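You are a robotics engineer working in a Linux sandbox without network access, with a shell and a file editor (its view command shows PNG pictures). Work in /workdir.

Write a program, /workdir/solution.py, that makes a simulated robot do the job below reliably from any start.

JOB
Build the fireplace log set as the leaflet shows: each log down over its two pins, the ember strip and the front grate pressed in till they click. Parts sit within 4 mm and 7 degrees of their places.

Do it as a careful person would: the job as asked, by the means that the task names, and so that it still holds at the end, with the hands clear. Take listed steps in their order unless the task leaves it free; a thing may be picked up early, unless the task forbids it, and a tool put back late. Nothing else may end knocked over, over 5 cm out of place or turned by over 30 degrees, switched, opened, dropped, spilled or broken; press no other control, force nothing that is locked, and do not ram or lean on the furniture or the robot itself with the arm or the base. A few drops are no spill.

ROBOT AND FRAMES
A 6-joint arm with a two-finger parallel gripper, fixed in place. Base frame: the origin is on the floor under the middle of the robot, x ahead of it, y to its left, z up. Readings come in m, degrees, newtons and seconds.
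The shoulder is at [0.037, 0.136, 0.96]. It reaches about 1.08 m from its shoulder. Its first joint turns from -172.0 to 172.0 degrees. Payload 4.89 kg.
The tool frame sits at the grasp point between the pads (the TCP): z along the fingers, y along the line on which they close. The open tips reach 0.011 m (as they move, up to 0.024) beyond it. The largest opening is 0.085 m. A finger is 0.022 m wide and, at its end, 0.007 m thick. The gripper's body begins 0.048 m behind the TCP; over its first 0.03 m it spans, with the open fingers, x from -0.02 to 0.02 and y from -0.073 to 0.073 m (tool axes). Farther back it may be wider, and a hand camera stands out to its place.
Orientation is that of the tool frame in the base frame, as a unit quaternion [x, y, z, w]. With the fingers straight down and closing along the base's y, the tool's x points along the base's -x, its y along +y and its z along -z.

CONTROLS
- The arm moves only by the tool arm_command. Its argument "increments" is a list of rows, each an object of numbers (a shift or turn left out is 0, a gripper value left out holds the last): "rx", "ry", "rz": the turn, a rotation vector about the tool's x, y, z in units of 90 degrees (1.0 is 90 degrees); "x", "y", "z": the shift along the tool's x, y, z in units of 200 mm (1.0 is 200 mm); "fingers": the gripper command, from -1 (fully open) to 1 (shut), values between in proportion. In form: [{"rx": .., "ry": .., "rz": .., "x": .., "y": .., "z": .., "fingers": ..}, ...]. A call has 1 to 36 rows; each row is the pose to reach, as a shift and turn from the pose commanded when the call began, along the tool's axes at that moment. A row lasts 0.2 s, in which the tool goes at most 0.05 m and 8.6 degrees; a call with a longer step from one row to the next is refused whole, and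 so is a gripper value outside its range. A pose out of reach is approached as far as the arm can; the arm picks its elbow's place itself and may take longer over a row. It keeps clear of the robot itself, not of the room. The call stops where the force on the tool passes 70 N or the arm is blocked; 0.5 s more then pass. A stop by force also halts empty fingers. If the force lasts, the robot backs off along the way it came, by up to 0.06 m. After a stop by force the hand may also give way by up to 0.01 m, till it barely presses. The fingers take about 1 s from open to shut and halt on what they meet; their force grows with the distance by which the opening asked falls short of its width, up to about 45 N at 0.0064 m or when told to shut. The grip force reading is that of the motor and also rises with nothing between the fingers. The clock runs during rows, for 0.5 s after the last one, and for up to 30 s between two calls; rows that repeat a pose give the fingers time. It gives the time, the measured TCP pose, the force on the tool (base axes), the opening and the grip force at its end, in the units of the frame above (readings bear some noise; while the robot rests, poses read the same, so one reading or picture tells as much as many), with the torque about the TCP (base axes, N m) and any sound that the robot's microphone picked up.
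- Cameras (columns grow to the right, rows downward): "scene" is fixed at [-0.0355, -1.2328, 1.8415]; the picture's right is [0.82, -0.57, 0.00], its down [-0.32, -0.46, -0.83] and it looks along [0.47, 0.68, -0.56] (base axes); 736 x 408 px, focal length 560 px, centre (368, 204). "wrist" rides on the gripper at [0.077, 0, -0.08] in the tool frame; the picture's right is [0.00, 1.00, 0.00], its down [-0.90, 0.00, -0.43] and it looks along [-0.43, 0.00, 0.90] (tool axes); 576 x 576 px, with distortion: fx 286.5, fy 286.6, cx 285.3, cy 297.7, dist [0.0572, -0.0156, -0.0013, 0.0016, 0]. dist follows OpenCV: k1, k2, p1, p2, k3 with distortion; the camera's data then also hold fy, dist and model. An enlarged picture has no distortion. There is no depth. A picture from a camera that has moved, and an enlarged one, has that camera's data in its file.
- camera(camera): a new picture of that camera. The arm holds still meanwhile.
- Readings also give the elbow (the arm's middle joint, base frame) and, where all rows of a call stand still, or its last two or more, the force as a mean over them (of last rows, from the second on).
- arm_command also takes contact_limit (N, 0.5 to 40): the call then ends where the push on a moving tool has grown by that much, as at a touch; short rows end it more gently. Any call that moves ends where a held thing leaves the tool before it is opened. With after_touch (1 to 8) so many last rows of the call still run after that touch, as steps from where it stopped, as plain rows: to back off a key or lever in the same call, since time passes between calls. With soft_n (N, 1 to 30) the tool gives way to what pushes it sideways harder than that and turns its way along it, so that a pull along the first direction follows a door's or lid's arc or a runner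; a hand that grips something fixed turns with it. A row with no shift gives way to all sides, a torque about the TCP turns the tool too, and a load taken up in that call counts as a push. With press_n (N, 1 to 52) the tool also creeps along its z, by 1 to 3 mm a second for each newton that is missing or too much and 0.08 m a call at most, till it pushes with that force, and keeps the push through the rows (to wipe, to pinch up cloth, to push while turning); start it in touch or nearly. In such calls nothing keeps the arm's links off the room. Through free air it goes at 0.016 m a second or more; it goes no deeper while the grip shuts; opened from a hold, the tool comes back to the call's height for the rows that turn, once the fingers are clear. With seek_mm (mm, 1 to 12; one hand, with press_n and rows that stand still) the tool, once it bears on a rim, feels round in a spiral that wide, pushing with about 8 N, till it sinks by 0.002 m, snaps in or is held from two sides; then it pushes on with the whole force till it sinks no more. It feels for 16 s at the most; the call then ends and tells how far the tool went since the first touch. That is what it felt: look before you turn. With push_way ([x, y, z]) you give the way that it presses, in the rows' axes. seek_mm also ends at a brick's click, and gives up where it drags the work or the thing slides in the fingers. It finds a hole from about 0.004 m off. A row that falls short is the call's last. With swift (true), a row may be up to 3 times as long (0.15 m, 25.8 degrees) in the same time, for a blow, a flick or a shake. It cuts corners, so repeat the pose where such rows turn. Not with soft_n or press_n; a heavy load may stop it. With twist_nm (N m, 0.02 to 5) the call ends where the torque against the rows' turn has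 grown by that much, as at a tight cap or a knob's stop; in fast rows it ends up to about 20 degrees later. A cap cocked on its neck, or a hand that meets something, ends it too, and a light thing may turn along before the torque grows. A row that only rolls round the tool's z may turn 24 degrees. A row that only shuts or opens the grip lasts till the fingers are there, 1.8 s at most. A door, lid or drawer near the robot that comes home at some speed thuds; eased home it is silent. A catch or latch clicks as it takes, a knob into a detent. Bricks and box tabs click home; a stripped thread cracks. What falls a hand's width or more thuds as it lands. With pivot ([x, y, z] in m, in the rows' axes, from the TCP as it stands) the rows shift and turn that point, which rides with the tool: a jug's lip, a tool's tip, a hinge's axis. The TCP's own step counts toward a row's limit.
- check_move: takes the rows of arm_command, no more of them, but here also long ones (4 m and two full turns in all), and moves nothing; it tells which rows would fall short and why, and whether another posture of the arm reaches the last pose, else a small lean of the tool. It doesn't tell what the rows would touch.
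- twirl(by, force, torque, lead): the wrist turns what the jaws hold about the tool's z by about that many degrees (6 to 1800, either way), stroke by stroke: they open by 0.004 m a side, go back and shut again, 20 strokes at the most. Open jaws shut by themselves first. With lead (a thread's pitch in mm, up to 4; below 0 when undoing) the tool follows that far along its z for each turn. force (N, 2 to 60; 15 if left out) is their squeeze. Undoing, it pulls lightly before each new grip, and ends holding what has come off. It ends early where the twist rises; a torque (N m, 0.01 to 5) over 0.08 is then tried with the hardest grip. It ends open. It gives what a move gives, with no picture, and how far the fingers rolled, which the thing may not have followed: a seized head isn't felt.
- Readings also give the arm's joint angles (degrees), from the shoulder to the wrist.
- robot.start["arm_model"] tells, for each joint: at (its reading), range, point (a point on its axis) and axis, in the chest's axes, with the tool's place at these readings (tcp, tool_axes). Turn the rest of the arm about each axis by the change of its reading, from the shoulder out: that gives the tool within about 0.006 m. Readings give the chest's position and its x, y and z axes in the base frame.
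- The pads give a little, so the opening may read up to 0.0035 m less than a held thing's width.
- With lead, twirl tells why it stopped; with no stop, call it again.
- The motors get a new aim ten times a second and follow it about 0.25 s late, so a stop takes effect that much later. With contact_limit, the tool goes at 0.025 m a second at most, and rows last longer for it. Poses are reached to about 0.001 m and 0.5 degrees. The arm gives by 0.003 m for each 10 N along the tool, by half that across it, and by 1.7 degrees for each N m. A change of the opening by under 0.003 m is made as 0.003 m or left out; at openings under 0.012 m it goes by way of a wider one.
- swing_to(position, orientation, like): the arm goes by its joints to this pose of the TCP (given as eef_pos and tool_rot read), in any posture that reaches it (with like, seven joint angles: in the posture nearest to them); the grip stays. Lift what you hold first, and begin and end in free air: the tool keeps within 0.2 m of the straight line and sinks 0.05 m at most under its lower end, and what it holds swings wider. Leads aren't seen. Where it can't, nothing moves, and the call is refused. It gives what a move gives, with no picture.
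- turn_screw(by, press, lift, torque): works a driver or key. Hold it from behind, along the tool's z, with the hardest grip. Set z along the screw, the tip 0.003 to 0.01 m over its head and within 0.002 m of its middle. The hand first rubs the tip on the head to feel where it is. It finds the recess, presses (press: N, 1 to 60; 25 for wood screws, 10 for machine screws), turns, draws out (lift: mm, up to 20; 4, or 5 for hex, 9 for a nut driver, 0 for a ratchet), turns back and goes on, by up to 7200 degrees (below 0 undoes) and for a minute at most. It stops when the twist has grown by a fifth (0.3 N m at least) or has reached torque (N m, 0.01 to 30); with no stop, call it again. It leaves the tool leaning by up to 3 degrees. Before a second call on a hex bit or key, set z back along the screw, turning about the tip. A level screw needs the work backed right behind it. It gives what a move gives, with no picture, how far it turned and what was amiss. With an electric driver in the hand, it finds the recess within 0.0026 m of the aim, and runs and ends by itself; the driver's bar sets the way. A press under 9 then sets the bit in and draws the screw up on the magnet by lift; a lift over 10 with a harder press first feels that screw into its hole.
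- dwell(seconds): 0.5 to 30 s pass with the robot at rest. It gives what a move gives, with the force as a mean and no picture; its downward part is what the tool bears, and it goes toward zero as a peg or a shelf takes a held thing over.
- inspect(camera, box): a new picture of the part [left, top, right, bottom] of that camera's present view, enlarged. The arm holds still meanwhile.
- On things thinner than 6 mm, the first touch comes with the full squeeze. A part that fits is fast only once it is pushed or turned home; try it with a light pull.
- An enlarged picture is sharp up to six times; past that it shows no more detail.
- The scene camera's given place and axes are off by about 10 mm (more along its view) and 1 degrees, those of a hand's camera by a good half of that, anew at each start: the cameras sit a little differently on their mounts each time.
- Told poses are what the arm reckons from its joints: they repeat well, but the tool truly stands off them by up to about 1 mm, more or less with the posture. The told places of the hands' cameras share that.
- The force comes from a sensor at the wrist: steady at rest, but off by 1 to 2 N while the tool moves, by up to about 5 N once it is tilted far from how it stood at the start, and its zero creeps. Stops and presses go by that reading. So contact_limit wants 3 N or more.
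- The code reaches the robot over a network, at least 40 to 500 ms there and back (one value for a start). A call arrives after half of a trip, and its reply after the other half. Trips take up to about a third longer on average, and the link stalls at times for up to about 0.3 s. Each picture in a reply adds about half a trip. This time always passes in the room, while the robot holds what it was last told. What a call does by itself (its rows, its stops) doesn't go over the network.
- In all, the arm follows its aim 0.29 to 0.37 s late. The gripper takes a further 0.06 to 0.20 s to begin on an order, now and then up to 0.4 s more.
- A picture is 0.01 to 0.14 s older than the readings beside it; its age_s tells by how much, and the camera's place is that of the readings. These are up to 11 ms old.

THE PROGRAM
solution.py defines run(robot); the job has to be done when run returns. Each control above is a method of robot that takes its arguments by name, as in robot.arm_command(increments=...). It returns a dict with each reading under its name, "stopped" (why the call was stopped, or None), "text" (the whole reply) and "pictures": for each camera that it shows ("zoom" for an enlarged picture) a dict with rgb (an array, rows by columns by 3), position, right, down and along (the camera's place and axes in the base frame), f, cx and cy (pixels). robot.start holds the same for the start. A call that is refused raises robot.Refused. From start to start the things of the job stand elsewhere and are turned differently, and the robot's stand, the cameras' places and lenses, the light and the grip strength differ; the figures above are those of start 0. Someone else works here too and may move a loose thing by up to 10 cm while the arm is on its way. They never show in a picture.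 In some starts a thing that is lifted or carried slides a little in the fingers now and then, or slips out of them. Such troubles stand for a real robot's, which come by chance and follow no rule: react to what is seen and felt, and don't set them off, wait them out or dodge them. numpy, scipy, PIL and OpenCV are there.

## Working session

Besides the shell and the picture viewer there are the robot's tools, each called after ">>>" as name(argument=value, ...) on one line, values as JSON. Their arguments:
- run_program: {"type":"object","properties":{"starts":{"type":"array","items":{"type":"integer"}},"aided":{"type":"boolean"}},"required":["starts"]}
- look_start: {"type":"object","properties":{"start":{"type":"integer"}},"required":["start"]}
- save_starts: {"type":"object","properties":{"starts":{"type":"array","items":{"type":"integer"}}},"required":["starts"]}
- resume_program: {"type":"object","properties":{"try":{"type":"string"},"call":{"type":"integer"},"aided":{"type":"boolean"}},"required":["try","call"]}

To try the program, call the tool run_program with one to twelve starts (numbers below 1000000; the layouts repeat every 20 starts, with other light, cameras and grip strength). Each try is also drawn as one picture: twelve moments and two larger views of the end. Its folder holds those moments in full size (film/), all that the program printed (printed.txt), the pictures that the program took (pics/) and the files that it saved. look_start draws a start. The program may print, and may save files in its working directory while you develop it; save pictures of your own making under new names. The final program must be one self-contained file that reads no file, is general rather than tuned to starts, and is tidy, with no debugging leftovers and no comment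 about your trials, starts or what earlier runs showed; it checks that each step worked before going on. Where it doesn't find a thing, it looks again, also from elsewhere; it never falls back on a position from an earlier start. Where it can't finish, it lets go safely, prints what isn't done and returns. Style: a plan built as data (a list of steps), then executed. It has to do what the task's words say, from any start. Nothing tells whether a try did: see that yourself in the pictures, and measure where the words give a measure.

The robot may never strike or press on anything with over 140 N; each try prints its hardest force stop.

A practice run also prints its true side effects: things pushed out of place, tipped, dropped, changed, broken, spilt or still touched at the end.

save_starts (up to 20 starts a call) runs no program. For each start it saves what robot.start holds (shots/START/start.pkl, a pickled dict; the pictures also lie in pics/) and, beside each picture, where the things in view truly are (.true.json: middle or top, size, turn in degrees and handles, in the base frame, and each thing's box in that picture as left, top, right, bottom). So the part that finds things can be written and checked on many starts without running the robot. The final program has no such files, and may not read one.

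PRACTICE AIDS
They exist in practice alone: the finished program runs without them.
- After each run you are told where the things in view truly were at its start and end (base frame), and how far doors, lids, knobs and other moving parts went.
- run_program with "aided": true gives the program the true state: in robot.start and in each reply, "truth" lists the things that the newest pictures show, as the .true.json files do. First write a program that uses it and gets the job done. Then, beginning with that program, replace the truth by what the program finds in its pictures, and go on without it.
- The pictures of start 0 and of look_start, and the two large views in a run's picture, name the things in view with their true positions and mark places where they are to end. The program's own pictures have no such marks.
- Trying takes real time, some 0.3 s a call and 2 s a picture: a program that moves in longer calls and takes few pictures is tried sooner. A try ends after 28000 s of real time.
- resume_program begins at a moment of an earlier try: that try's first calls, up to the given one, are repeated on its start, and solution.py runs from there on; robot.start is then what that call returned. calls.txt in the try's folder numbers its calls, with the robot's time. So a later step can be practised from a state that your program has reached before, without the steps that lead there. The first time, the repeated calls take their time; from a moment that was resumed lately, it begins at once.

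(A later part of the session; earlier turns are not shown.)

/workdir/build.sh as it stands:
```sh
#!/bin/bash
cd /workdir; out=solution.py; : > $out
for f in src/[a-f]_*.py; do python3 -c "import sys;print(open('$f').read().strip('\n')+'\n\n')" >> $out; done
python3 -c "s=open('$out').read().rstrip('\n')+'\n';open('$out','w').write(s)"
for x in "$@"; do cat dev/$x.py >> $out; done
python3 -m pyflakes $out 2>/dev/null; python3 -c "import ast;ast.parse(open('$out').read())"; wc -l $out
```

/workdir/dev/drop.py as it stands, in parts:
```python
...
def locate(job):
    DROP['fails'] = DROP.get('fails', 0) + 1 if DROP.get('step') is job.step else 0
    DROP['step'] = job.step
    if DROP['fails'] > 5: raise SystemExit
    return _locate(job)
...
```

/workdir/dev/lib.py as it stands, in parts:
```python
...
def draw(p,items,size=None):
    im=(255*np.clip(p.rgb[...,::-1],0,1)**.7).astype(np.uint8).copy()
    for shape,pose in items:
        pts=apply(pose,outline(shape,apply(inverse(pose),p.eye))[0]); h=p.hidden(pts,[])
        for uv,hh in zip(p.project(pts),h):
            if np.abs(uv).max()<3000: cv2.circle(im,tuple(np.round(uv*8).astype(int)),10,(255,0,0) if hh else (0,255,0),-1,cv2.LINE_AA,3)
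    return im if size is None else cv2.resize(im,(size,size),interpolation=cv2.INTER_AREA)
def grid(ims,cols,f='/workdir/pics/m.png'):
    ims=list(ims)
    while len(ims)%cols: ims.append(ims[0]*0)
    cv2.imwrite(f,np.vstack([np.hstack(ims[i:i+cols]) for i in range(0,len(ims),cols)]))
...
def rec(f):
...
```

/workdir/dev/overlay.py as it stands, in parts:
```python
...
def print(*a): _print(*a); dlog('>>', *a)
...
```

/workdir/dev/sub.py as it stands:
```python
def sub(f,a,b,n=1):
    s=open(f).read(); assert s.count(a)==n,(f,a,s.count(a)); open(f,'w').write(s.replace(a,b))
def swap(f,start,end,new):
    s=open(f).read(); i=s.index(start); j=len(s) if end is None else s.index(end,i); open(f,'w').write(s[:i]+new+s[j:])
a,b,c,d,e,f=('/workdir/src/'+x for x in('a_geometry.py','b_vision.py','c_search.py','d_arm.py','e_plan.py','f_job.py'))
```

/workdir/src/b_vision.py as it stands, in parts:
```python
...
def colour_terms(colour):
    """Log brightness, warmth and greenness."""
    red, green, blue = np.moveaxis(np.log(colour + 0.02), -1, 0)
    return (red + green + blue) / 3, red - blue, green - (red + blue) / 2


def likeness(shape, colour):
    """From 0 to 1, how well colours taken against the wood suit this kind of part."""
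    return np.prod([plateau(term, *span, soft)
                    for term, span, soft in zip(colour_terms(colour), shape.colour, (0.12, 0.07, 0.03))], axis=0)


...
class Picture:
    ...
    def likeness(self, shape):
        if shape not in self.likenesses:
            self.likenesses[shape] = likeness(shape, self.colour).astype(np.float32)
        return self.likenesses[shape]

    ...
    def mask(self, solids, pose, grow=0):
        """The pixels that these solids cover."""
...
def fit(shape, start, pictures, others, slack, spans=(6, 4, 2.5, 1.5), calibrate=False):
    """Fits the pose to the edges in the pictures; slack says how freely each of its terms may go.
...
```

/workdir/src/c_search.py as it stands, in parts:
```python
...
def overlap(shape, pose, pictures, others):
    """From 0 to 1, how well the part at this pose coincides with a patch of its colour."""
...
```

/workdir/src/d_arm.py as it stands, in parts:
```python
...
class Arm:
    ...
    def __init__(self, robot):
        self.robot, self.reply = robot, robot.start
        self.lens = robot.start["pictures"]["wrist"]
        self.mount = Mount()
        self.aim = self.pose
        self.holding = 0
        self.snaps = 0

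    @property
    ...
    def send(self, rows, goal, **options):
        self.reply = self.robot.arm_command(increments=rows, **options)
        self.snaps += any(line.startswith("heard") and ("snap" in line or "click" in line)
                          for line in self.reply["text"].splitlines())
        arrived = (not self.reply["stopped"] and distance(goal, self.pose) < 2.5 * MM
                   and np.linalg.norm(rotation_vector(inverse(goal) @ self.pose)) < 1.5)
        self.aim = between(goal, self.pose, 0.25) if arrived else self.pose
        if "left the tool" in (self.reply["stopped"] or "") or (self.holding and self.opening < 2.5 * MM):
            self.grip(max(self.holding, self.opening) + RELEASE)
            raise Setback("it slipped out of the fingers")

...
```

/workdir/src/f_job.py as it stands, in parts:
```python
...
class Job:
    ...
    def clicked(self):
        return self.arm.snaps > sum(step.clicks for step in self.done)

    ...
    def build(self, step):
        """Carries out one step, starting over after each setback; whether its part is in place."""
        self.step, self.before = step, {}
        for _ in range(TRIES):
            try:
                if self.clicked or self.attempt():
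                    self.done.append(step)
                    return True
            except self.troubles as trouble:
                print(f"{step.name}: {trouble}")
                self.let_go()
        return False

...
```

View /workdir/runs/029_start207/film.png

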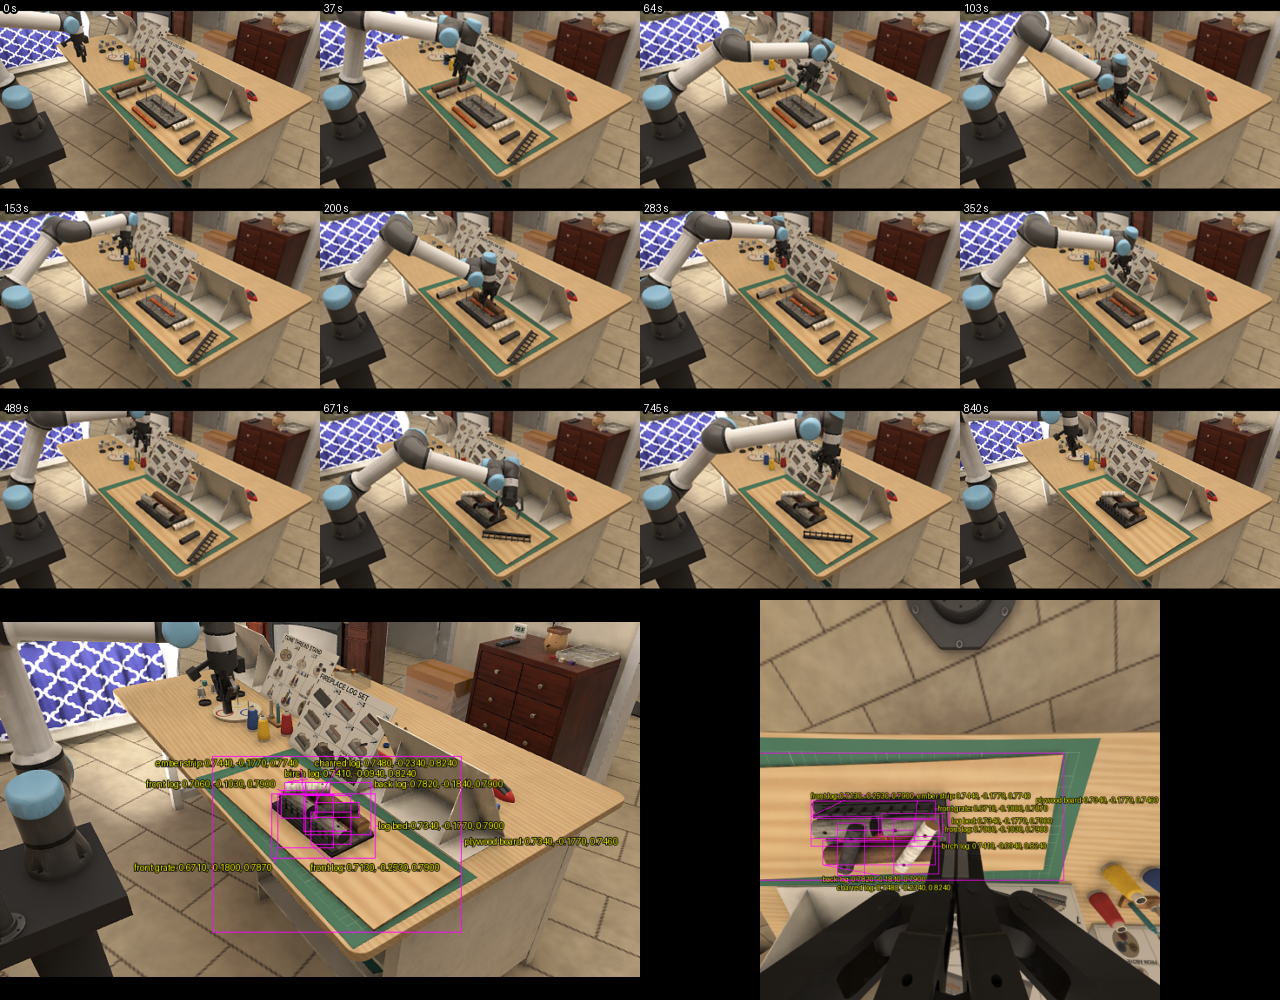

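```bash
cd /workdir; ls pics | head -50; ls runs/001* runs/002* -d; ls runs/001*/pics | head -30; cat runs/029_start207/printed.txt; ls runs/029_start207/film; python3 - <<'E'
import json,glob
print(open('shots/0/pics/000_wrist.true.json').read()[:1800] if glob.glob('shots/0/pics/000_wrist.true.json') else glob.glob('shots/0/pics/*'))
E
```

```text
all_scene0.png
all_scene1.png
all_wrist.png
m.png
o2.png
o5.png
runs/002_start1
left front log: it slipped out of the fingers
The log set is built.
00_0s.png
01_37s.png
02_64s.png
03_103s.png
04_153s.png
05_200s.png
06_283s.png
07_352s.png
08_489s.png
09_671s.png
10_745s.png
11_840s.png
{"time_s": 0.0, "things": [{"name": "log bed", "centre": [0.833, -0.056, 0.79], "size": [0.3, 0.156, 0.08], "yaw": -88.0, "tilt": 0, "foot_top_z": [0.75, 0.83], "box": [-8, 387, 217, 501]}, {"name": "back log", "centre": [0.818, 0.293, 0.77], "size": [0.25, 0.048, 0.04], "yaw": 2.0, "tilt": 0, "foot_top_z": [0.75, 0.79], "box": [319, 357, 359, 496]}, {"name": "front log", "centre": [0.747, 0.205, 0.77], "size": [0.124, 0.045, 0.04], "yaw": 2.0, "tilt": 0, "foot_top_z": [0.75, 0.79], "box": [260, 352, 295, 437]}, {"name": "front log", "centre": [0.902, 0.202, 0.77], "size": [0.124, 0.045, 0.04], "yaw": 2.0, "tilt": 0, "foot_top_z": [0.75, 0.79], "box": [261, 432, 292, 503]}, {"name": "birch log", "centre": [0.872, -0.27, 0.764], "size": [0.135, 0.033, 0.028], "yaw": 2.0, "tilt": 0, "foot_top_z": [0.75, 0.778], "box": [-12, 433, 12, 470]}, {"name": "charred log", "centre": [0.809, -0.321, 0.764], "size": [0.12, 0.031, 0.027], "yaw": -175.0, "tilt": 0, "foot_top_z": [0.75, 0.777]}, {"name": "ember strip", "centre": [0.711, -0.062, 0.763], "size": [0.22, 0.02, 0.026], "yaw": -88.0, "tilt": 0, "foot_top_z": [0.75, 0.776], "box": [2, 360, 156, 386]},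 {"name": "front grate", "centre": [0.848, -0.411, 0.776], "size": [0.25, 0.016, 0.051], "yaw": 2.0, "tilt": 0, "foot_top_z": [0.75, 0.801]}]}ls: cannot access 'runs/001*': No such file or directory
ls: cannot access 'runs/001*/pics': No such file or directory
```

```bash
cd /workdir; ls runs/002_start1 runs/002_start1/pics | head -60; ls runs | head -20; cat runs/002_start1/solution.py | head -40
```

```text
runs/002_start1:
pics

runs/002_start1/pics:
000_scene.json
000_scene.png
000_wrist.json
000_wrist.png
002_start1
003_start2
004_start2
005_start15
005_start2
006_start2
007_start2
008_start15
009_start20
009_start21
009_start23
009_start28
009_start29
009_start30
009_start37
009_start38
010_start40
010_start41
010_start44
010_start45cat: runs/002_start1/solution.py: No such file or directory
```

```bash
cd /workdir; ls runs/003_start2 runs/003_start2/pics | head -40; cat runs/003_start2/solution.py | head -40; python3 - <<'E'
import cv2,glob,numpy as np
fs=sorted(glob.glob('runs/003_start2/pics/*.png'))[:12]
ims=[cv2.resize(cv2.imread(f),(300,300)) for f in fs]
while len(ims)%4: ims.append(ims[0]*0)
cv2.imwrite('pics/m.png',np.vstack([np.hstack(ims[i:i+4]) for i in range(0,len(ims),4)])); print(fs)
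E
```

```text
runs/003_start2:
bed0.pkl
bed0.png
bed1.pkl
bed1.png
bed2.pkl
bed2.png
calls.txt
film
film.png
leaf0.pkl
leaf0.png
leaf1.pkl
leaf1.png
pics
printed.txt
s_leaf.pkl
s_leaf.png
solution.py

runs/003_start2/pics:
000_scene.json
000_scene.png
000_wrist.json
000_wrist.png
001_zoom.json
001_zoom.png
003_wrist.json
003_wrist.png
004_zoom.json
004_zoom.png
007_wrist.json
007_wrist.png
008_zoom.json
008_zoom.png
010_wrist.json
010_wrist.png
import numpy as np, cv2, pickle, json
from scipy.spatial.transform import Rotation as Rot

DOWN = np.diag([-1.0, 1.0, -1.0])
def rz(a): return Rot.from_euler('z', a, degrees=True).as_matrix()
def ry(a): return Rot.from_euler('y', a, degrees=True).as_matrix()
def rx(a): return Rot.from_euler('x', a, degrees=True).as_matrix()

class Arm:
    def __init__(s, robot):
        s.r = robot; s.last = robot.start; s.n = 0; s.log=[]
    @property
    def p(s): return np.array(s.last['eef_pos'], float)
    @property
    def R(s): return Rot.from_quat(s.last['tool_rot']).as_matrix()
    def go(s, p, R=None, grip=None, step=0.04, **kw):
        for _ in range(4):
            p0, R0 = s.p, s.R
            if R is None: R = R0
            d = R0.T @ (np.array(p) - p0); w = Rot.from_matrix(R0.T @ R).as_rotvec(degrees=True)
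            n = int(max(np.linalg.norm(d)/step, np.linalg.norm(w)/7.5))+1
            rows = []
            for i in range(1, min(n,35)+1):
                a = d*i/n/0.2; b = w*i/n/90
                row = dict(x=a[0], y=a[1], z=a[2], rx=b[0], ry=b[1], rz=b[2])
                if grip is not None: row['fingers'] = grip
                rows.append({k: float(v) for k, v in row.items()})
            rows.append(rows[-1])
            s.last = s.r.arm_command(increments=rows, **kw)
            if n <= 35: break
        return s.last
    def keep(s, pic, tag, rep=None):
        d = dict(pic); d['eef'] = s.p; d['R'] = s.R; d['truth'] = (rep or {}).get('truth'); d['grip']=s.last['grip_width']
        pickle.dump(d, open(f'{tag}.pkl', 'wb'))
        cv2.imwrite(f'{tag}.png', pic['rgb'][..., ::-1])
        return pic
    def shot(s, tag, cam='wrist'):
        rep = s.r.camera(camera=cam)
        return s.keep(rep['pictures'][cam], tag, rep)
    def zoom(s, tag, box, cam='wrist'):
['runs/003_start2/pics/000_scene.png', 'runs/003_start2/pics/000_wrist.png', 'runs/003_start2/pics/001_zoom.png', 'runs/003_start2/pics/003_wrist.png', 'runs/003_start2/pics/004_zoom.png', 'runs/003_start2/pics/007_wrist.png', 'runs/003_start2/pics/008_zoom.png', 'runs/003_start2/pics/010_wrist.png']
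```

View /workdir/pics/m.png

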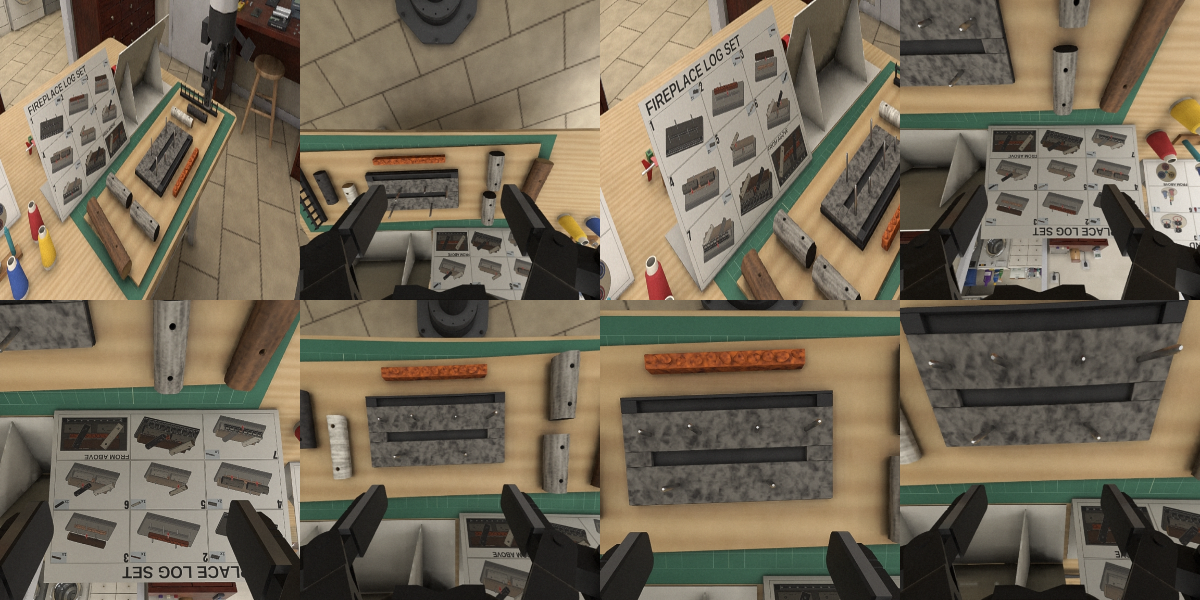

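```bash
cd /workdir; python3 - <<'E'
import cv2
im=cv2.imread('runs/003_start2/pics/004_zoom.png'); h,w=im.shape[:2]; print(h,w)
im=im[int(.35*h):int(.98*h),int(.12*w):w][::-1,::-1]
cv2.imwrite('pics/m.png',cv2.resize(im,None,fx=1300/im.shape[1],fy=1300/im.shape[1],interpolation=cv2.INTER_CUBIC))
E
```

```text
576 576
```

View /workdir/pics/m.png

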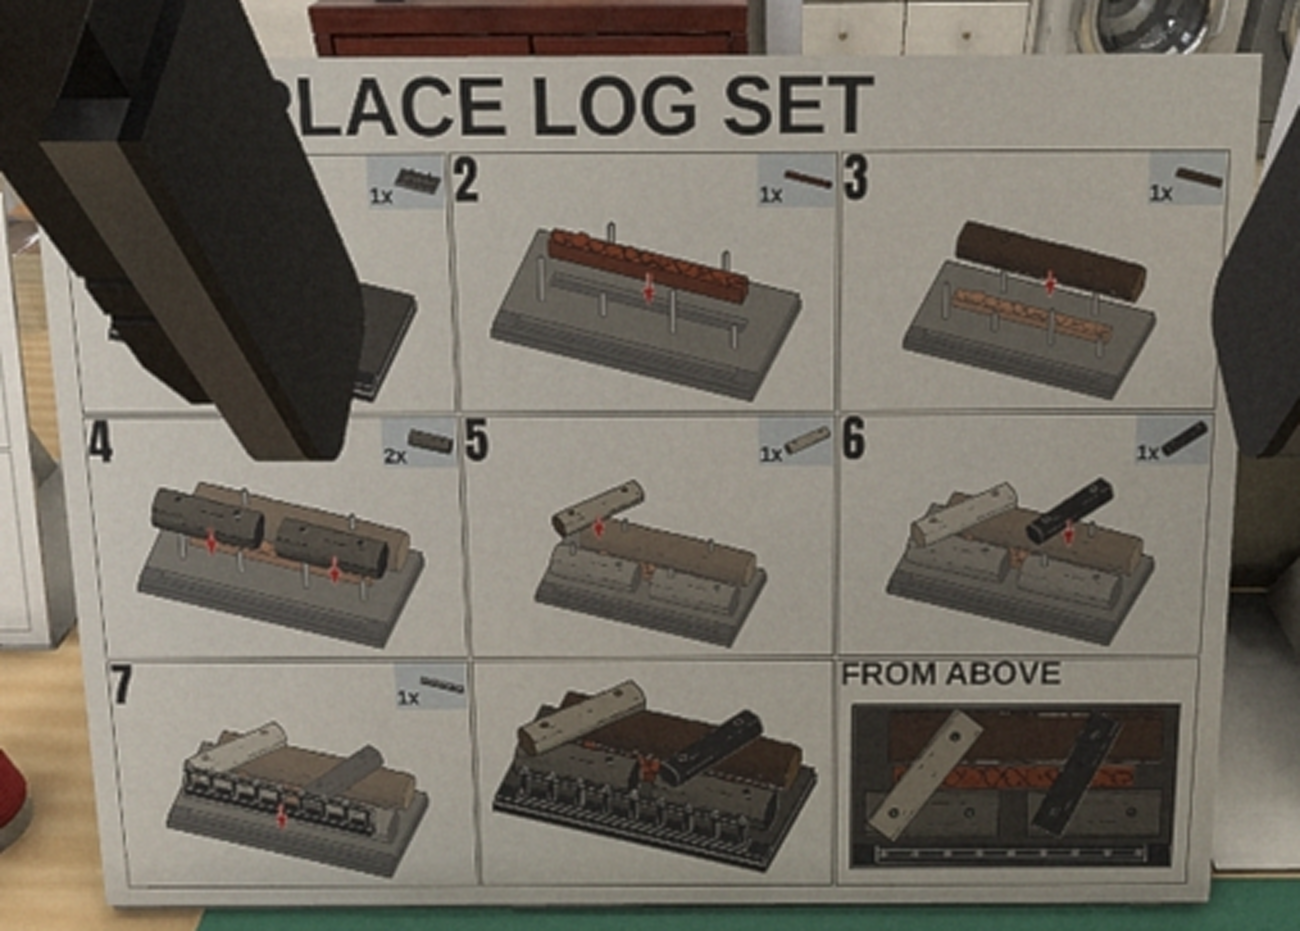

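```bash
cd /workdir; grep -ho "heard[^']*" runs/0[12]*/dev.txt | sed 's/[0-9.]\+/N/g' | sort | uniq -c; cd dev; python3 - <<'E'
from sub import *
sub(d,"        self.snaps = 0\n","        self.heard_click = False\n")
sub(d,"""        self.snaps += any(line.startswith("heard") and ("snap" in line or "click" in line)
                          for line in self.reply["text"].splitlines())
""","""        self.heard_click |= any(line.startswith("heard") and ("snap" in line or "click" in line)
                                for line in self.reply["text"].splitlines())
""")
sub(f,"return self.arm.snaps > sum(step.clicks for step in self.done)","return self.step.clicks and self.arm.heard_click")
sub(f,"self.step, self.before = step, {}","self.step, self.before, self.arm.heard_click = step, {}, False")
sub('/workdir/dev/drop.py',"> 5: raise","> 9: raise")
E
cd ..; ./build.sh overlay drop
```

```text
     47 heard: snap
      9 heard: thud
1637 solution.py
```

>>> run_program(starts=[101,108,109,110,111,114,116,117], aided=true)

```text
start 101: the program ran to its end; ended at 1836 s after 912 calls; force stops 0; side effects: none; picture: runs/030_start101/film.png
truly, at the start (base frame, m): log bed middle [0.826, -0.108, 0.79], turned -90.0 degrees; back log middle [0.829, 0.242, 0.77], turned 0.0 degrees; front log middle [0.753, 0.158, 0.77], turned 0.0 degrees; front log middle [0.908, 0.147, 0.77], turned 0.0 degrees; birch log middle [0.854, -0.323, 0.764], turned 0.0 degrees; charred log middle [0.778, -0.399, 0.764], turned 160.0 degrees; ember strip middle [0.704, -0.107, 0.763], turned -90.0 degrees; front grate middle [0.823, -0.463, 0.776], turned 0.0 degrees
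truly, at the end (base frame, m): log bed middle [0.826, -0.108, 0.79], turned -90.0 degrees; back log middle [0.875, -0.118, 0.79], turned -91.0 degrees; front log middle [0.803, -0.033, 0.79], turned -89.0 degrees; front log middle [0.801, -0.183, 0.79], turned -90.0 degrees; birch log middle [0.838, -0.025, 0.824], turned -38.0 degrees; charred log middle [0.838, -0.165, 0.824], turned 154.0 degrees; ember strip middle [0.836, -0.108, 0.774], turned -90.0 degrees; front grate middle [0.763, -0.107, 0.787], turned 90.0 degrees
left front log: it was moved
The log set is built.

start 108: the program ran to its end; ended at 1229 s after 550 calls; force stops 0; side effects: ls front0 on the floor; picture: runs/030_start108/film.png
truly, at the start (base frame, m): log bed middle [0.807, -0.171, 0.79], turned -89.0 degrees; back log middle [0.804, 0.179, 0.77], turned 1.0 degrees; front log middle [0.729, 0.094, 0.77], turned 1.0 degrees; front log middle [0.885, 0.085, 0.77], turned 1.0 degrees; birch log middle [0.839, -0.385, 0.764], turned 1.0 degrees; charred log middle [0.78, -0.456, 0.764], turned 1.0 degrees; ember strip middle [0.685, -0.172, 0.763], turned -89.0 degrees; front grate middle [0.811, -0.526, 0.776], turned 1.0 degrees
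truly, at the end (base frame, m): log bed middle [0.807, -0.171, 0.79], turned -89.0 degrees; back log middle [0.855, -0.181, 0.79], turned -89.0 degrees; front log middle [0.783, -0.097, 0.79], turned -89.0 degrees; birch log middle [0.84, -0.385, 0.764], turned 1.0 degrees; charred log middle [0.78, -0.456, 0.764], turned 1.0 degrees; ember strip middle [0.817, -0.171, 0.774], turned -89.0 degrees; front grate middle [0.811, -0.526, 0.776], turned 1.0 degrees; yellow thread cone middle [0.97, 0.41, 0.79], turned -90.0 degrees; blue thread cone middle [0.98, 0.515, 0.79], turned -90.0 degrees
ember strip: it slipped out of the fingers
right front log: it isn't in sight
right front log: it isn't in sight
right front log: it isn't in sight
right front log: it isn't in sight
right front log: it isn't in sight
right front log: it isn't in sight
right front log: it isn't in sight
right front log: it isn't in sight
right front log: it isn't in sight
gave up

start 109: the program ran to its end; ended at 974 s after 380 calls; force stops 0; side effects: none; picture: runs/030_start109/film.png
truly, at the start (base frame, m): log bed middle [0.751, -0.063, 0.79], turned -92.0 degrees; back log middle [0.766, 0.31, 0.77], turned -178.0 degrees; front log middle [0.683, 0.204, 0.77], turned -2.0 degrees; front log middle [0.838, 0.19, 0.77], turned -2.0 degrees; birch log middle [0.775, -0.279, 0.764], turned -2.0 degrees; charred log middle [0.714, -0.347, 0.764], turned -2.0 degrees; ember strip middle [0.629, -0.06, 0.763], turned -92.0 degrees; front grate middle [0.742, -0.418, 0.776], turned -2.0 degrees
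truly, at the end (base frame, m): log bed middle [0.751, -0.063, 0.79], turned -92.0 degrees; back log middle [0.741, 0.288, 0.77], turned 179.0 degrees; front log middle [0.686, 0.212, 0.77], turned -15.0 degrees; front log middle [0.838, 0.19, 0.77], turned -1.0 degrees; birch log middle [0.775, -0.279, 0.764], turned -2.0 degrees; charred log middle [0.714, -0.347, 0.764], turned -2.0 degrees; ember strip middle [0.761, -0.063, 0.774], turned -92.0 degrees; front grate middle [0.742, -0.418, 0.776], turned -2.0 degrees; yellow thread cone middle [0.92, 0.51, 0.79], turned -90.0 degrees; log set leaflet middle [1.061, 0.226, 0.873], turned -89.0 degrees; plywood board middle [0.751, -0.063, 0.746], turned -92.0 degrees; red thread cone middle [1.02, 0.5, 0.79], turned -90.0 degrees; blue thread cone middle [0.93, 0.615, 0.79], turned -90.0 degrees; upper mast middle [1.035, 0.592, 0.795], turned -90.0 degrees
ember strip: it was moved
gave up

start 110: the program ran to its end; ended at 1289 s after 528 calls; force stops 0; side effects: none; picture: runs/030_start110/film.png
truly, at the start (base frame, m): log bed middle [0.709, -0.124, 0.79], turned -89.0 degrees; back log middle [0.705, 0.226, 0.77], turned 1.0 degrees; front log middle [0.631, 0.14, 0.77], turned 1.0 degrees; front log middle [0.786, 0.132, 0.77], turned 1.0 degrees; birch log middle [0.741, -0.338, 0.764], turned 1.0 degrees; charred log middle [0.682, -0.409, 0.764], turned 1.0 degrees; ember strip middle [0.587, -0.125, 0.763], turned -89.0 degrees; front grate middle [0.712, -0.479, 0.776], turned 1.0 degrees; plywood board middle [0.709, -0.124, 0.746], turned -89.0 degrees
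truly, at the end (base frame, m): log bed middle [0.709, -0.124, 0.79], turned -89.0 degrees; back log middle [0.757, -0.133, 0.79], turned -90.0 degrees; front log middle [0.631, 0.159, 0.771], turned 0.0 degrees; front log middle [0.578, 0.056, 0.773], turned 90.0 degrees; birch log middle [0.741, -0.338, 0.764], turned 1.0 degrees; charred log middle [0.682, -0.409, 0.764], turned 1.0 degrees; ember strip middle [0.719, -0.124, 0.774], turned 91.0 degrees; front grate middle [0.712, -0.479, 0.776], turned 1.0 degrees; plywood board middle [0.709, -0.124, 0.746], turned -89.0 degrees
left front log: it slipped out of the fingers
gave up

start 111: the program ran to its end; ended at 1663 s after 723 calls; force stops 0; side effects: none; picture: runs/030_start111/film.png
truly, at the start (base frame, m): log bed middle [0.808, -0.12, 0.79], turned -91.0 degrees; back log middle [0.811, 0.23, 0.77], turned -1.0 degrees; front log middle [0.735, 0.146, 0.77], turned -1.0 degrees; front log middle [0.89, 0.134, 0.77], turned -1.0 degrees; birch log middle [0.836, -0.335, 0.764], turned -1.0 degrees; charred log middle [0.776, -0.405, 0.764], turned -1.0 degrees; ember strip middle [0.686, -0.119, 0.763], turned -91.0 degrees; front grate middle [0.805, -0.475, 0.776], turned -1.0 degrees
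truly, at the end (base frame, m): log bed middle [0.808, -0.12, 0.79], turned -90.0 degrees; back log middle [0.857, -0.131, 0.79], turned -90.0 degrees; front log middle [0.784, -0.195, 0.79], turned 89.0 degrees; front log middle [0.785, -0.045, 0.79], turned -89.0 degrees; birch log middle [0.821, -0.038, 0.824], turned -37.0 degrees; charred log middle [0.82, -0.178, 0.824], turned -26.0 degrees; ember strip middle [0.818, -0.121, 0.774], turned -90.0 degrees; front grate middle [0.745, -0.12, 0.787], turned -90.0 degrees
ember strip: it slipped out of the fingers
The log set is built.

start 114: the program ran to its end; ended at 1887 s after 836 calls; force stops 0; side effects: none; picture: runs/030_start114/film.png
truly, at the start (base frame, m): log bed middle [0.82, -0.11, 0.79], turned -91.0 degrees; back log middle [0.826, 0.277, 0.77], turned 171.0 degrees; front log middle [0.751, 0.156, 0.77], turned -1.0 degrees; front log middle [0.905, 0.143, 0.77], turned -1.0 degrees; birch log middle [0.846, -0.326, 0.764], turned -1.0 degrees; charred log middle [0.785, -0.395, 0.764], turned -1.0 degrees; ember strip middle [0.699, -0.108, 0.763], turned -91.0 degrees; front grate middle [0.814, -0.465, 0.776], turned -1.0 degrees
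truly, at the end (base frame, m): log bed middle [0.832, -0.107, 0.79], turned -93.0 degrees; back log middle [0.879, -0.12, 0.79], turned -94.0 degrees; front log middle [0.713, -0.016, 0.77], turned -91.0 degrees; front log middle [0.827, 0.054, 0.79], turned -69.0 degrees; birch log middle [0.847, -0.325, 0.764], turned -1.0 degrees; charred log middle [0.786, -0.394, 0.764], turned -1.0 degrees; ember strip middle [0.842, -0.108, 0.774], turned 87.0 degrees; front grate middle [0.814, -0.465, 0.776], turned -1.0 degrees; plywood board middle [0.822, -0.11, 0.746], turned -91.0 degrees; log set leaflet middle [1.107, 0.189, 0.873], turned -91.0 degrees
back log: it was moved
left front log: the fingers didn't close on it
left front log: the fingers didn't close on it
left front log: the fingers didn't close on it
left front log: it has shifted in the fingers
left front log: it has shifted in the fingers
left front log: it has shifted in the fingers
left front log: it has shifted in the fingers
left front log: it has shifted in the fingers
left front log: it has shifted in the fingers
gave up

start 116: the program ran to its end; ended at 1112 s after 426 calls; force stops 0; side effects: none; picture: runs/030_start116/film.png
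truly, at the start (base frame, m): log bed middle [0.772, -0.071, 0.79], turned -90.0 degrees; back log middle [0.764, 0.32, 0.77], turned -175.0 degrees; front log middle [0.695, 0.193, 0.77], turned 0.0 degrees; front log middle [0.85, 0.184, 0.77], turned 0.0 degrees; birch log middle [0.803, -0.286, 0.764], turned 0.0 degrees; charred log middle [0.757, -0.354, 0.764], turned -23.0 degrees; ember strip middle [0.65, -0.072, 0.763], turned -90.0 degrees; front grate middle [0.774, -0.426, 0.776], turned 0.0 degrees
truly, at the end (base frame, m): log bed middle [0.775, -0.071, 0.79], turned -90.0 degrees; back log middle [0.75, 0.278, 0.77], turned -180.0 degrees; front log middle [0.695, 0.193, 0.77], turned 0.0 degrees; front log middle [0.85, 0.184, 0.77], turned 1.0 degrees; birch log middle [0.803, -0.286, 0.764], turned 0.0 degrees; charred log middle [0.757, -0.354, 0.764], turned -23.0 degrees; ember strip middle [0.785, -0.071, 0.774], turned 90.0 degrees; front grate middle [0.774, -0.426, 0.776], turned 0.0 degrees; yellow thread cone middle [0.92, 0.51, 0.79], turned -90.0 degrees; log set leaflet middle [1.085, 0.22, 0.873], turned -89.0 degrees; plywood board middle [0.772, -0.071, 0.746], turned -90.0 degrees; red thread cone middle [1.02, 0.5, 0.79], turned -90.0 degrees; blue thread cone middle [0.93, 0.615, 0.79], turned -90.0 degrees; upper mast middle [1.035, 0.592, 0.795], turned -90.0 degrees
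gave up

start 117: the program ran to its end; ended at 845 s after 408 calls; force stops 0; side effects: none; picture: runs/030_start117/film.png
truly, at the start (base frame, m): log bed middle [0.719, -0.065, 0.79], turned -86.0 degrees; back log middle [0.696, 0.284, 0.77], turned 4.0 degrees; front log middle [0.627, 0.194, 0.77], turned 4.0 degrees; front log middle [0.782, 0.195, 0.77], turned 4.0 degrees; birch log middle [0.763, -0.278, 0.764], turned 4.0 degrees; charred log middle [0.708, -0.351, 0.764], turned 4.0 degrees; ember strip middle [0.598, -0.073, 0.763], turned -86.0 degrees; front grate middle [0.743, -0.419, 0.776], turned 4.0 degrees; plywood board middle [0.719, -0.065, 0.746], turned -86.0 degrees
truly, at the end (base frame, m): log bed middle [0.719, -0.065, 0.79], turned -86.0 degrees; back log middle [0.596, -0.034, 0.77], turned -86.0 degrees; front log middle [0.627, 0.194, 0.77], turned 4.0 degrees; front log middle [0.782, 0.195, 0.77], turned 4.0 degrees; birch log middle [0.764, -0.278, 0.764], turned 4.0 degrees; charred log middle [0.708, -0.352, 0.764], turned 4.0 degrees; ember strip middle [0.729, -0.065, 0.774], turned -86.0 degrees; front grate middle [0.743, -0.419, 0.776], turned 4.0 degrees; plywood board middle [0.719, -0.065, 0.746], turned -86.0 degrees
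ember strip: it was moved
back log: it isn't in sight
back log: it isn't in sight
back log: it isn't in sight
back log: it isn't in sight
back log: it isn't in sight
back log: it isn't in sight
back log: it isn't in sight
back log: it isn't in sight
gave up
```

```bash
cd /workdir; for s in 109 116 117; do echo == $s; grep -E "examine|lay |shove|>>|call|feel|survey" runs/030_start$s/dev.txt | grep -v snap | sed -E 's/ +/ /g; s/(survey [^;]*);.*/\1/' | cut -c1-150 | awk '/back lo/{p=1} p' | head -28; done
```

```text
== 109
117 222s examine back log 1.61 [-372.7 4.9 0.2] h93.3 p-0.0 r-0.6 | err [-0.1 -0.6 -0.3] -0.3 tilt 0
>> back log: dropped on purpose
134 survey back lo -377,34 r-1 
140 267s examine back log 1.61 [-376.2 33.5 -0.5] h80.6 p-0.0 r179.2 | err [-0.3 0.1 -1. ] 0.0 tilt 180
150 285s lay back log 0.00 [-360. 10. 3.8] h90.0 p-0.0 r140.0 
154 feel 12.4 F [-0.1 1.2 -2.1] tool [-371.1 9.7 17.6] h90.0 p0.0 r-39.2 w 48.5
162 survey back lo -359,11 r0 
168 323s examine back log 1.45 [-366. 9.5 3.6] h89.5 p-0.0 r-51.5 | err [ 0.4 -1.4 0.1] -0.1 tilt 129
178 368s lay back log 0.00 [-360. -20. 3.6] h90.0 p-0.0 r-24.0 
182 feel 12.5 F [-0.2 -0.6 -1.7] tool [-352.3 -20.3 19.9] h90.0 p-0.1 r27.3 w 48.5
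190 survey back lo -352,-18 r7 
196 434s examine back log 1.62 [-351.4 -20.2 -0.6] h90.1 p-0.0 r179.0 | err [ 0.3 -0.2 -1.1] -0.5 tilt 180
206 454s lay back log 0.00 [-360. -20. 3.8] h90.0 p-0.0 r142.0 
210 feel 12.4 F [-0.2 0.1 -3. ] tool [-370. -19.8 17.8] h90.1 p-0.2 r-36.8 w 48.5
218 survey back lo -367,-19 r-4 
224 492s examine back log 1.52 [-366.4 -19.8 3.6] h89.9 p-0.0 r-51.6 | err [ 0.1 -1.2 0.1] 0.3 tilt 129
234 538s lay back log 0.00 [-360. -10. 3.6] h90.0 p-0.0 r-24.0 
238 feel 12.8 F [ 0.3 0.7 -1.6] tool [-351.6 -10.3 19.1] h89.9 p-0.2 r27.6 w 48.5
246 survey back lo -352,-10 r18 
252 604s examine back log 1.62 [-350.4 -10.3 -0.6] h89.9 p-0.0 r179.4 | err [ 0.2 -0.4 -1.2] 0.3 tilt 180
262 624s lay back log 0.00 [-360. -20. 3.8] h90.0 p-0.0 r142.0 
266 feel 12.0 F [ 1. 1.2 -3. ] tool [-370.7 -19.8 17.2] h89.9 p-0.3 r-37.5 w 48.5
274 survey back lo -347,-19 r5 
280 662s examine back log 1.59 [-345.8 -19.7 -0.7] h89.8 p-0.0 r179.2 | err [-0.4 -0.7 -1.2] 0.2 tilt 180
290 681s lay back log 0.00 [-360. -20. 3.8] h90.0 p-0.0 r142.0 
294 feel 12.0 F [ 0.6 0.8 -2.6] tool [-370.9 -19.8 17.6] h90.0 p-0.1 r-37.5 w 48.5
302 survey back lo -368,-20 r-1 
308 718s examine back log 1.54 [-366.7 -20.2 3.6] h90.0 p-0.0 r-51.5 | err [-0.3 -0.9 0.1] -0.6 tilt 129
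== 116
150 316s examine back log 1.57 [-391.2 -9.4 0.4] h94.9 p0.0 r-0.4 | err [ 1. -0.3 0.3] -0.1 tilt 0
>> back log: dropped on purpose
168 survey back lo -375,24 r2 
174 362s examine back log 1.57 [-375.7 22.3 -0.2] h79.4 p0.0 r178.9 | err [ 0.8 -0.8 -0.3] -0.5 tilt 180
184 382s lay back log 0.00 [-359.9 -4.6 4.1] h90.3 p0.0 r142.0 
188 feel 12.3 F [ 0.5 -1. -1.9] tool [-369.6 -5.3 17.6] h90.4 p0.0 r-36.7 w 48.4
196 survey back lo -361,-3 r3 
202 420s examine back log 1.53 [-365.6 -5.1 2.8] h90.4 p-0.2 r-50.7 | err [ 0.4 -0.9 -0.3] -0.5 tilt 129
212 466s lay back log 0.00 [-359.8 -24.6 3.8] h90.3 p0.0 r-24.0 
216 feel 11.7 F [-1.7 1.3 -2.3] tool [-352. -24.6 18.9] h90.4 p-0.2 r26.7 w 48.0
224 survey back lo -348,-25 r10 
230 532s examine back log 1.57 [-349.8 -24.7 -0.1] h90.5 p0.0 r179.2 | err [ 0.8 -0.8 -0.2] -0.4 tilt 180
240 553s lay back log 0.00 [-339.8 -24.5 4.1] h90.3 p0.0 r142.0 
244 feel 12.0 F [ 0.9 -0.7 -2.8] tool [-350.2 -24.5 17.7] h90.6 p-0.3 r-37.4 w 48.4
252 survey back lo -343,-22 r-6 
258 591s examine back log 1.54 [-346.2 -24.8 2.6] h90.4 p-0.2 r-50.5 | err [ 0.7 -0.4 -0.5] -0.6 tilt 129
268 637s lay back log 0.00 [-359.8 -24.6 3.8] h90.3 p0.0 r-24.0 
272 feel 11.5 F [-0.1 1.1 -2.7] tool [-352.6 -25. 18.8] h90.2 p-0.2 r26.4 w 48.4
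280 survey back lo -352,-24 r10 
286 704s examine back log 1.57 [-349.9 -24.8 -0.3] h90.4 p0.0 r179.1 | err [ 0.7 -0.6 -0.4] -0.5 tilt 180
296 724s lay back log 0.00 [-339.8 -24.5 4.1] h90.3 p0.0 r142.0 
300 feel 12.1 F [ 1.1 -0.8 -3.1] tool [-349.9 -24.4 17.6] h90.4 p-0.2 r-36.8 w 48.4
308 survey back lo -319,-21 r-2 
314 762s examine back log 1.03 [-320. -24.3 -0.1] h94.7 p0.0 r-1.1 | err [ 0.3 -5.5 -0.1] 4.8 tilt 180
320 survey charred 284,-18 r-0 
326 790s examine back log 1.51 [-325. -24.3 -0.3] h90.4 p0.0 r179.1 | err [ 0.2 -0.6 -0.3] 0.5 tilt 180
336 813s lay back log 0.00 [-339.8 -24.5 4.1] h90.3 p0.0 r142.0 
340 feel 12.4 F [ 0.5 -1.1 -3.6] tool [-349.9 6. 17.9] h90.4 p0.0 r-37.1 w 48.4
== 117
176 344s examine back log 1.50 [-350.3 -0.2 0.3] h89.9 p0.0 r-0.0 | err [ 0.3 0.2 -0.7] -0.2 tilt 0
>> back log: dropped on purpose
193 survey back lo -27,15 r11 
199 393s examine back log 1.61 [-22.8 20.7 37.2] h-0.1 p-0.1 r-29.9 | err [ 0.9 -0.2 -0.8] -0.3 tilt 31
209 413s lay back log 0.00 [ -40. -120. 0.] h0.0 p-0.0 r-0.0 
213 feel 13.2 F [-0.7 0.5 -2.4] tool [ -40.1 -128.6 15.8] h-0.1 p-0.2 r29.6 w 47.6
221 survey back lo -45,-120 r11 
227 450s examine back log 0.83 [ -39.6 -119.9 0.3] h-0.1 p-0.0 r1.1 | err [ 1.5 0.2 -0.8] -0.3 tilt 0
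233 survey charred 286,-29 r0 
239 478s examine back log 0.80 [ -39.7 -120. 0.3] h0.0 p-0.0 r1.2 | err [ 1.5 0.3 -0.8] -0.2 tilt 0
>> back log: it isn't in sight
245 survey back lo -43,-118 r10 
251 502s examine back log 0.96 [ -39.8 -120.3 0.1] h-0.2 p-0.0 r0.3 | err [ 1.1 0.3 -0.9] -0.4 tilt 0
257 survey charred 285,-29 r0 
263 529s examine back log 0.76 [ -39.6 -119.9 0.2] h-0.0 p-0.0 r1.0 | err [ 1.5 0.2 -0.8] -0.2 tilt 0
>> back log: it isn't in sight
269 survey back lo -44,-120 r11 
275 554s examine back log 0.84 [ -39.6 -120. 0.3] h-0.2 p-0.0 r1.3 | err [ 1.5 0.2 -0.8] -0.4 tilt 0
281 survey charred 285,-30 r0 
287 582s examine back log 0.83 [ -39.6 -120. 0.2] h-0.1 p-0.0 r0.9 | err [ 1.5 0.2 -0.8] -0.3 tilt 0
>> back log: it isn't in sight
293 survey back lo -43,-118 r11 
299 607s examine back log 1.00 [ -39.6 -120.4 0.3] h-0.1 p-0.0 r0.9 | err [ 1. 0.2 -0.8] -0.3 tilt 0
305 survey charred 285,-30 r0 
311 634s examine back log 0.83 [ -39.6 -120. 0.2] h-0.2 p-0.0 r1.0 | err [ 1.5 0.2 -0.8] -0.4 tilt 0
>> back log: it isn't in sight
317 survey back lo -45,-120 r10 
323 658s examine back log 0.82 [ -39.5 -120. 0.2] h-0.1 p-0.0 r0.7 | err [ 1.4 0.1 -0.8] -0.3 tilt 0
```

```bash
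cd /workdir/dev; cat > t26.py <<'E'
from lib import *
ims=[]
for f in ('030_start117/227','030_start117/176','030_start109/168','030_start116/202'):
    d=rec(f'../runs/{f}_examine.pkl'); sh=d['shape']; o=d['built']+d['loose']
    print(f,'overlap',[round(overlap(sh,d['pose'],[p],o),2) for p in d['P']],'support',[round(fit(sh,d['pose'],[p],o,(.1,)*6,(1.5,))[1],2) for p in d['P']],d['wood'])
    for p in d['P']:
        m=p.mask(sh.solids,d['pose']); print('   ',[np.percentile(t[m],[10,50,90]) for t in colour_terms(p.colour)])
        ims.append(draw(p,[(sh,d['pose'])],300))
    for p in d['P']: ims.append(cv2.resize(np.dstack([(255*p.likeness(sh)).astype(np.uint8)]*3),(300,300)))
grid(ims,6)
E
python3 t26.py
```

```text
030_start117/227 overlap [np.float64(0.17), np.float64(0.21), np.float64(0.89)] support [np.float64(0.34), np.float64(0.34), np.float64(0.54)] [0.86 0.69 0.49]
    [array([-0.95, -0.43, -0.27]), array([0.22, 0.28, 0.34]), array([-0.01,  0.01,  0.02])]
    [array([-0.57, -0.31, -0.18]), array([0.31, 0.37, 0.42]), array([-0.01, -0.  ,  0.01])]
    [array([-1.13, -0.58, -0.41]), array([0.08, 0.13, 0.21]), array([-0.07, -0.05, -0.02])]
030_start117/176 overlap [np.float64(0.91), np.float64(0.9), np.float64(0.84)] support [np.float64(0.61), np.float64(0.73), np.float64(0.48)] [0.77 0.66 0.5 ]
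    [array([-0.63, -0.44, -0.34]), array([0.09, 0.14, 0.18]), array([-0.06, -0.05, -0.03])]
    [array([-0.71, -0.4 , -0.3 ]), array([0.13, 0.18, 0.23]), array([-0.07, -0.05, -0.04])]
    [array([-1.  , -0.4 , -0.24]), array([0.16, 0.22, 0.35]), array([-0.06, -0.05, -0.02])]
030_start109/168 overlap [np.float64(0.89), np.float64(0.89), np.float64(0.9)] support [np.float64(0.57), np.float64(0.64), np.float64(0.44)] [0.66 0.55 0.4 ]
    [array([-0.72, -0.58, -0.47]), array([0.03, 0.09, 0.14]), array([-0.07, -0.06, -0.05])]
    [array([-0.69, -0.51, -0.38]), array([0.05, 0.1 , 0.16]), array([-0.07, -0.06, -0.05])]
    [array([-1.01, -0.57, -0.36]), array([0.06, 0.13, 0.22]), array([-0.07, -0.06, -0.04])]
030_start116/202 overlap [np.float64(0.91), np.float64(0.91), np.float64(0.89)] support [np.float64(0.74), np.float64(0.71), np.float64(0.38)] [0.83 0.68 0.5 ]
    [array([-0.63, -0.47, -0.37]), array([0.03, 0.09, 0.13]), array([-0.06, -0.05, -0.04])]
    [array([-0.65, -0.46, -0.31]), array([0.06, 0.11, 0.17]), array([-0.06, -0.05, -0.04])]
    [array([-0.95, -0.55, -0.31]), array([0.07, 0.14, 0.21]), array([-0.06, -0.05, -0.03])]
```

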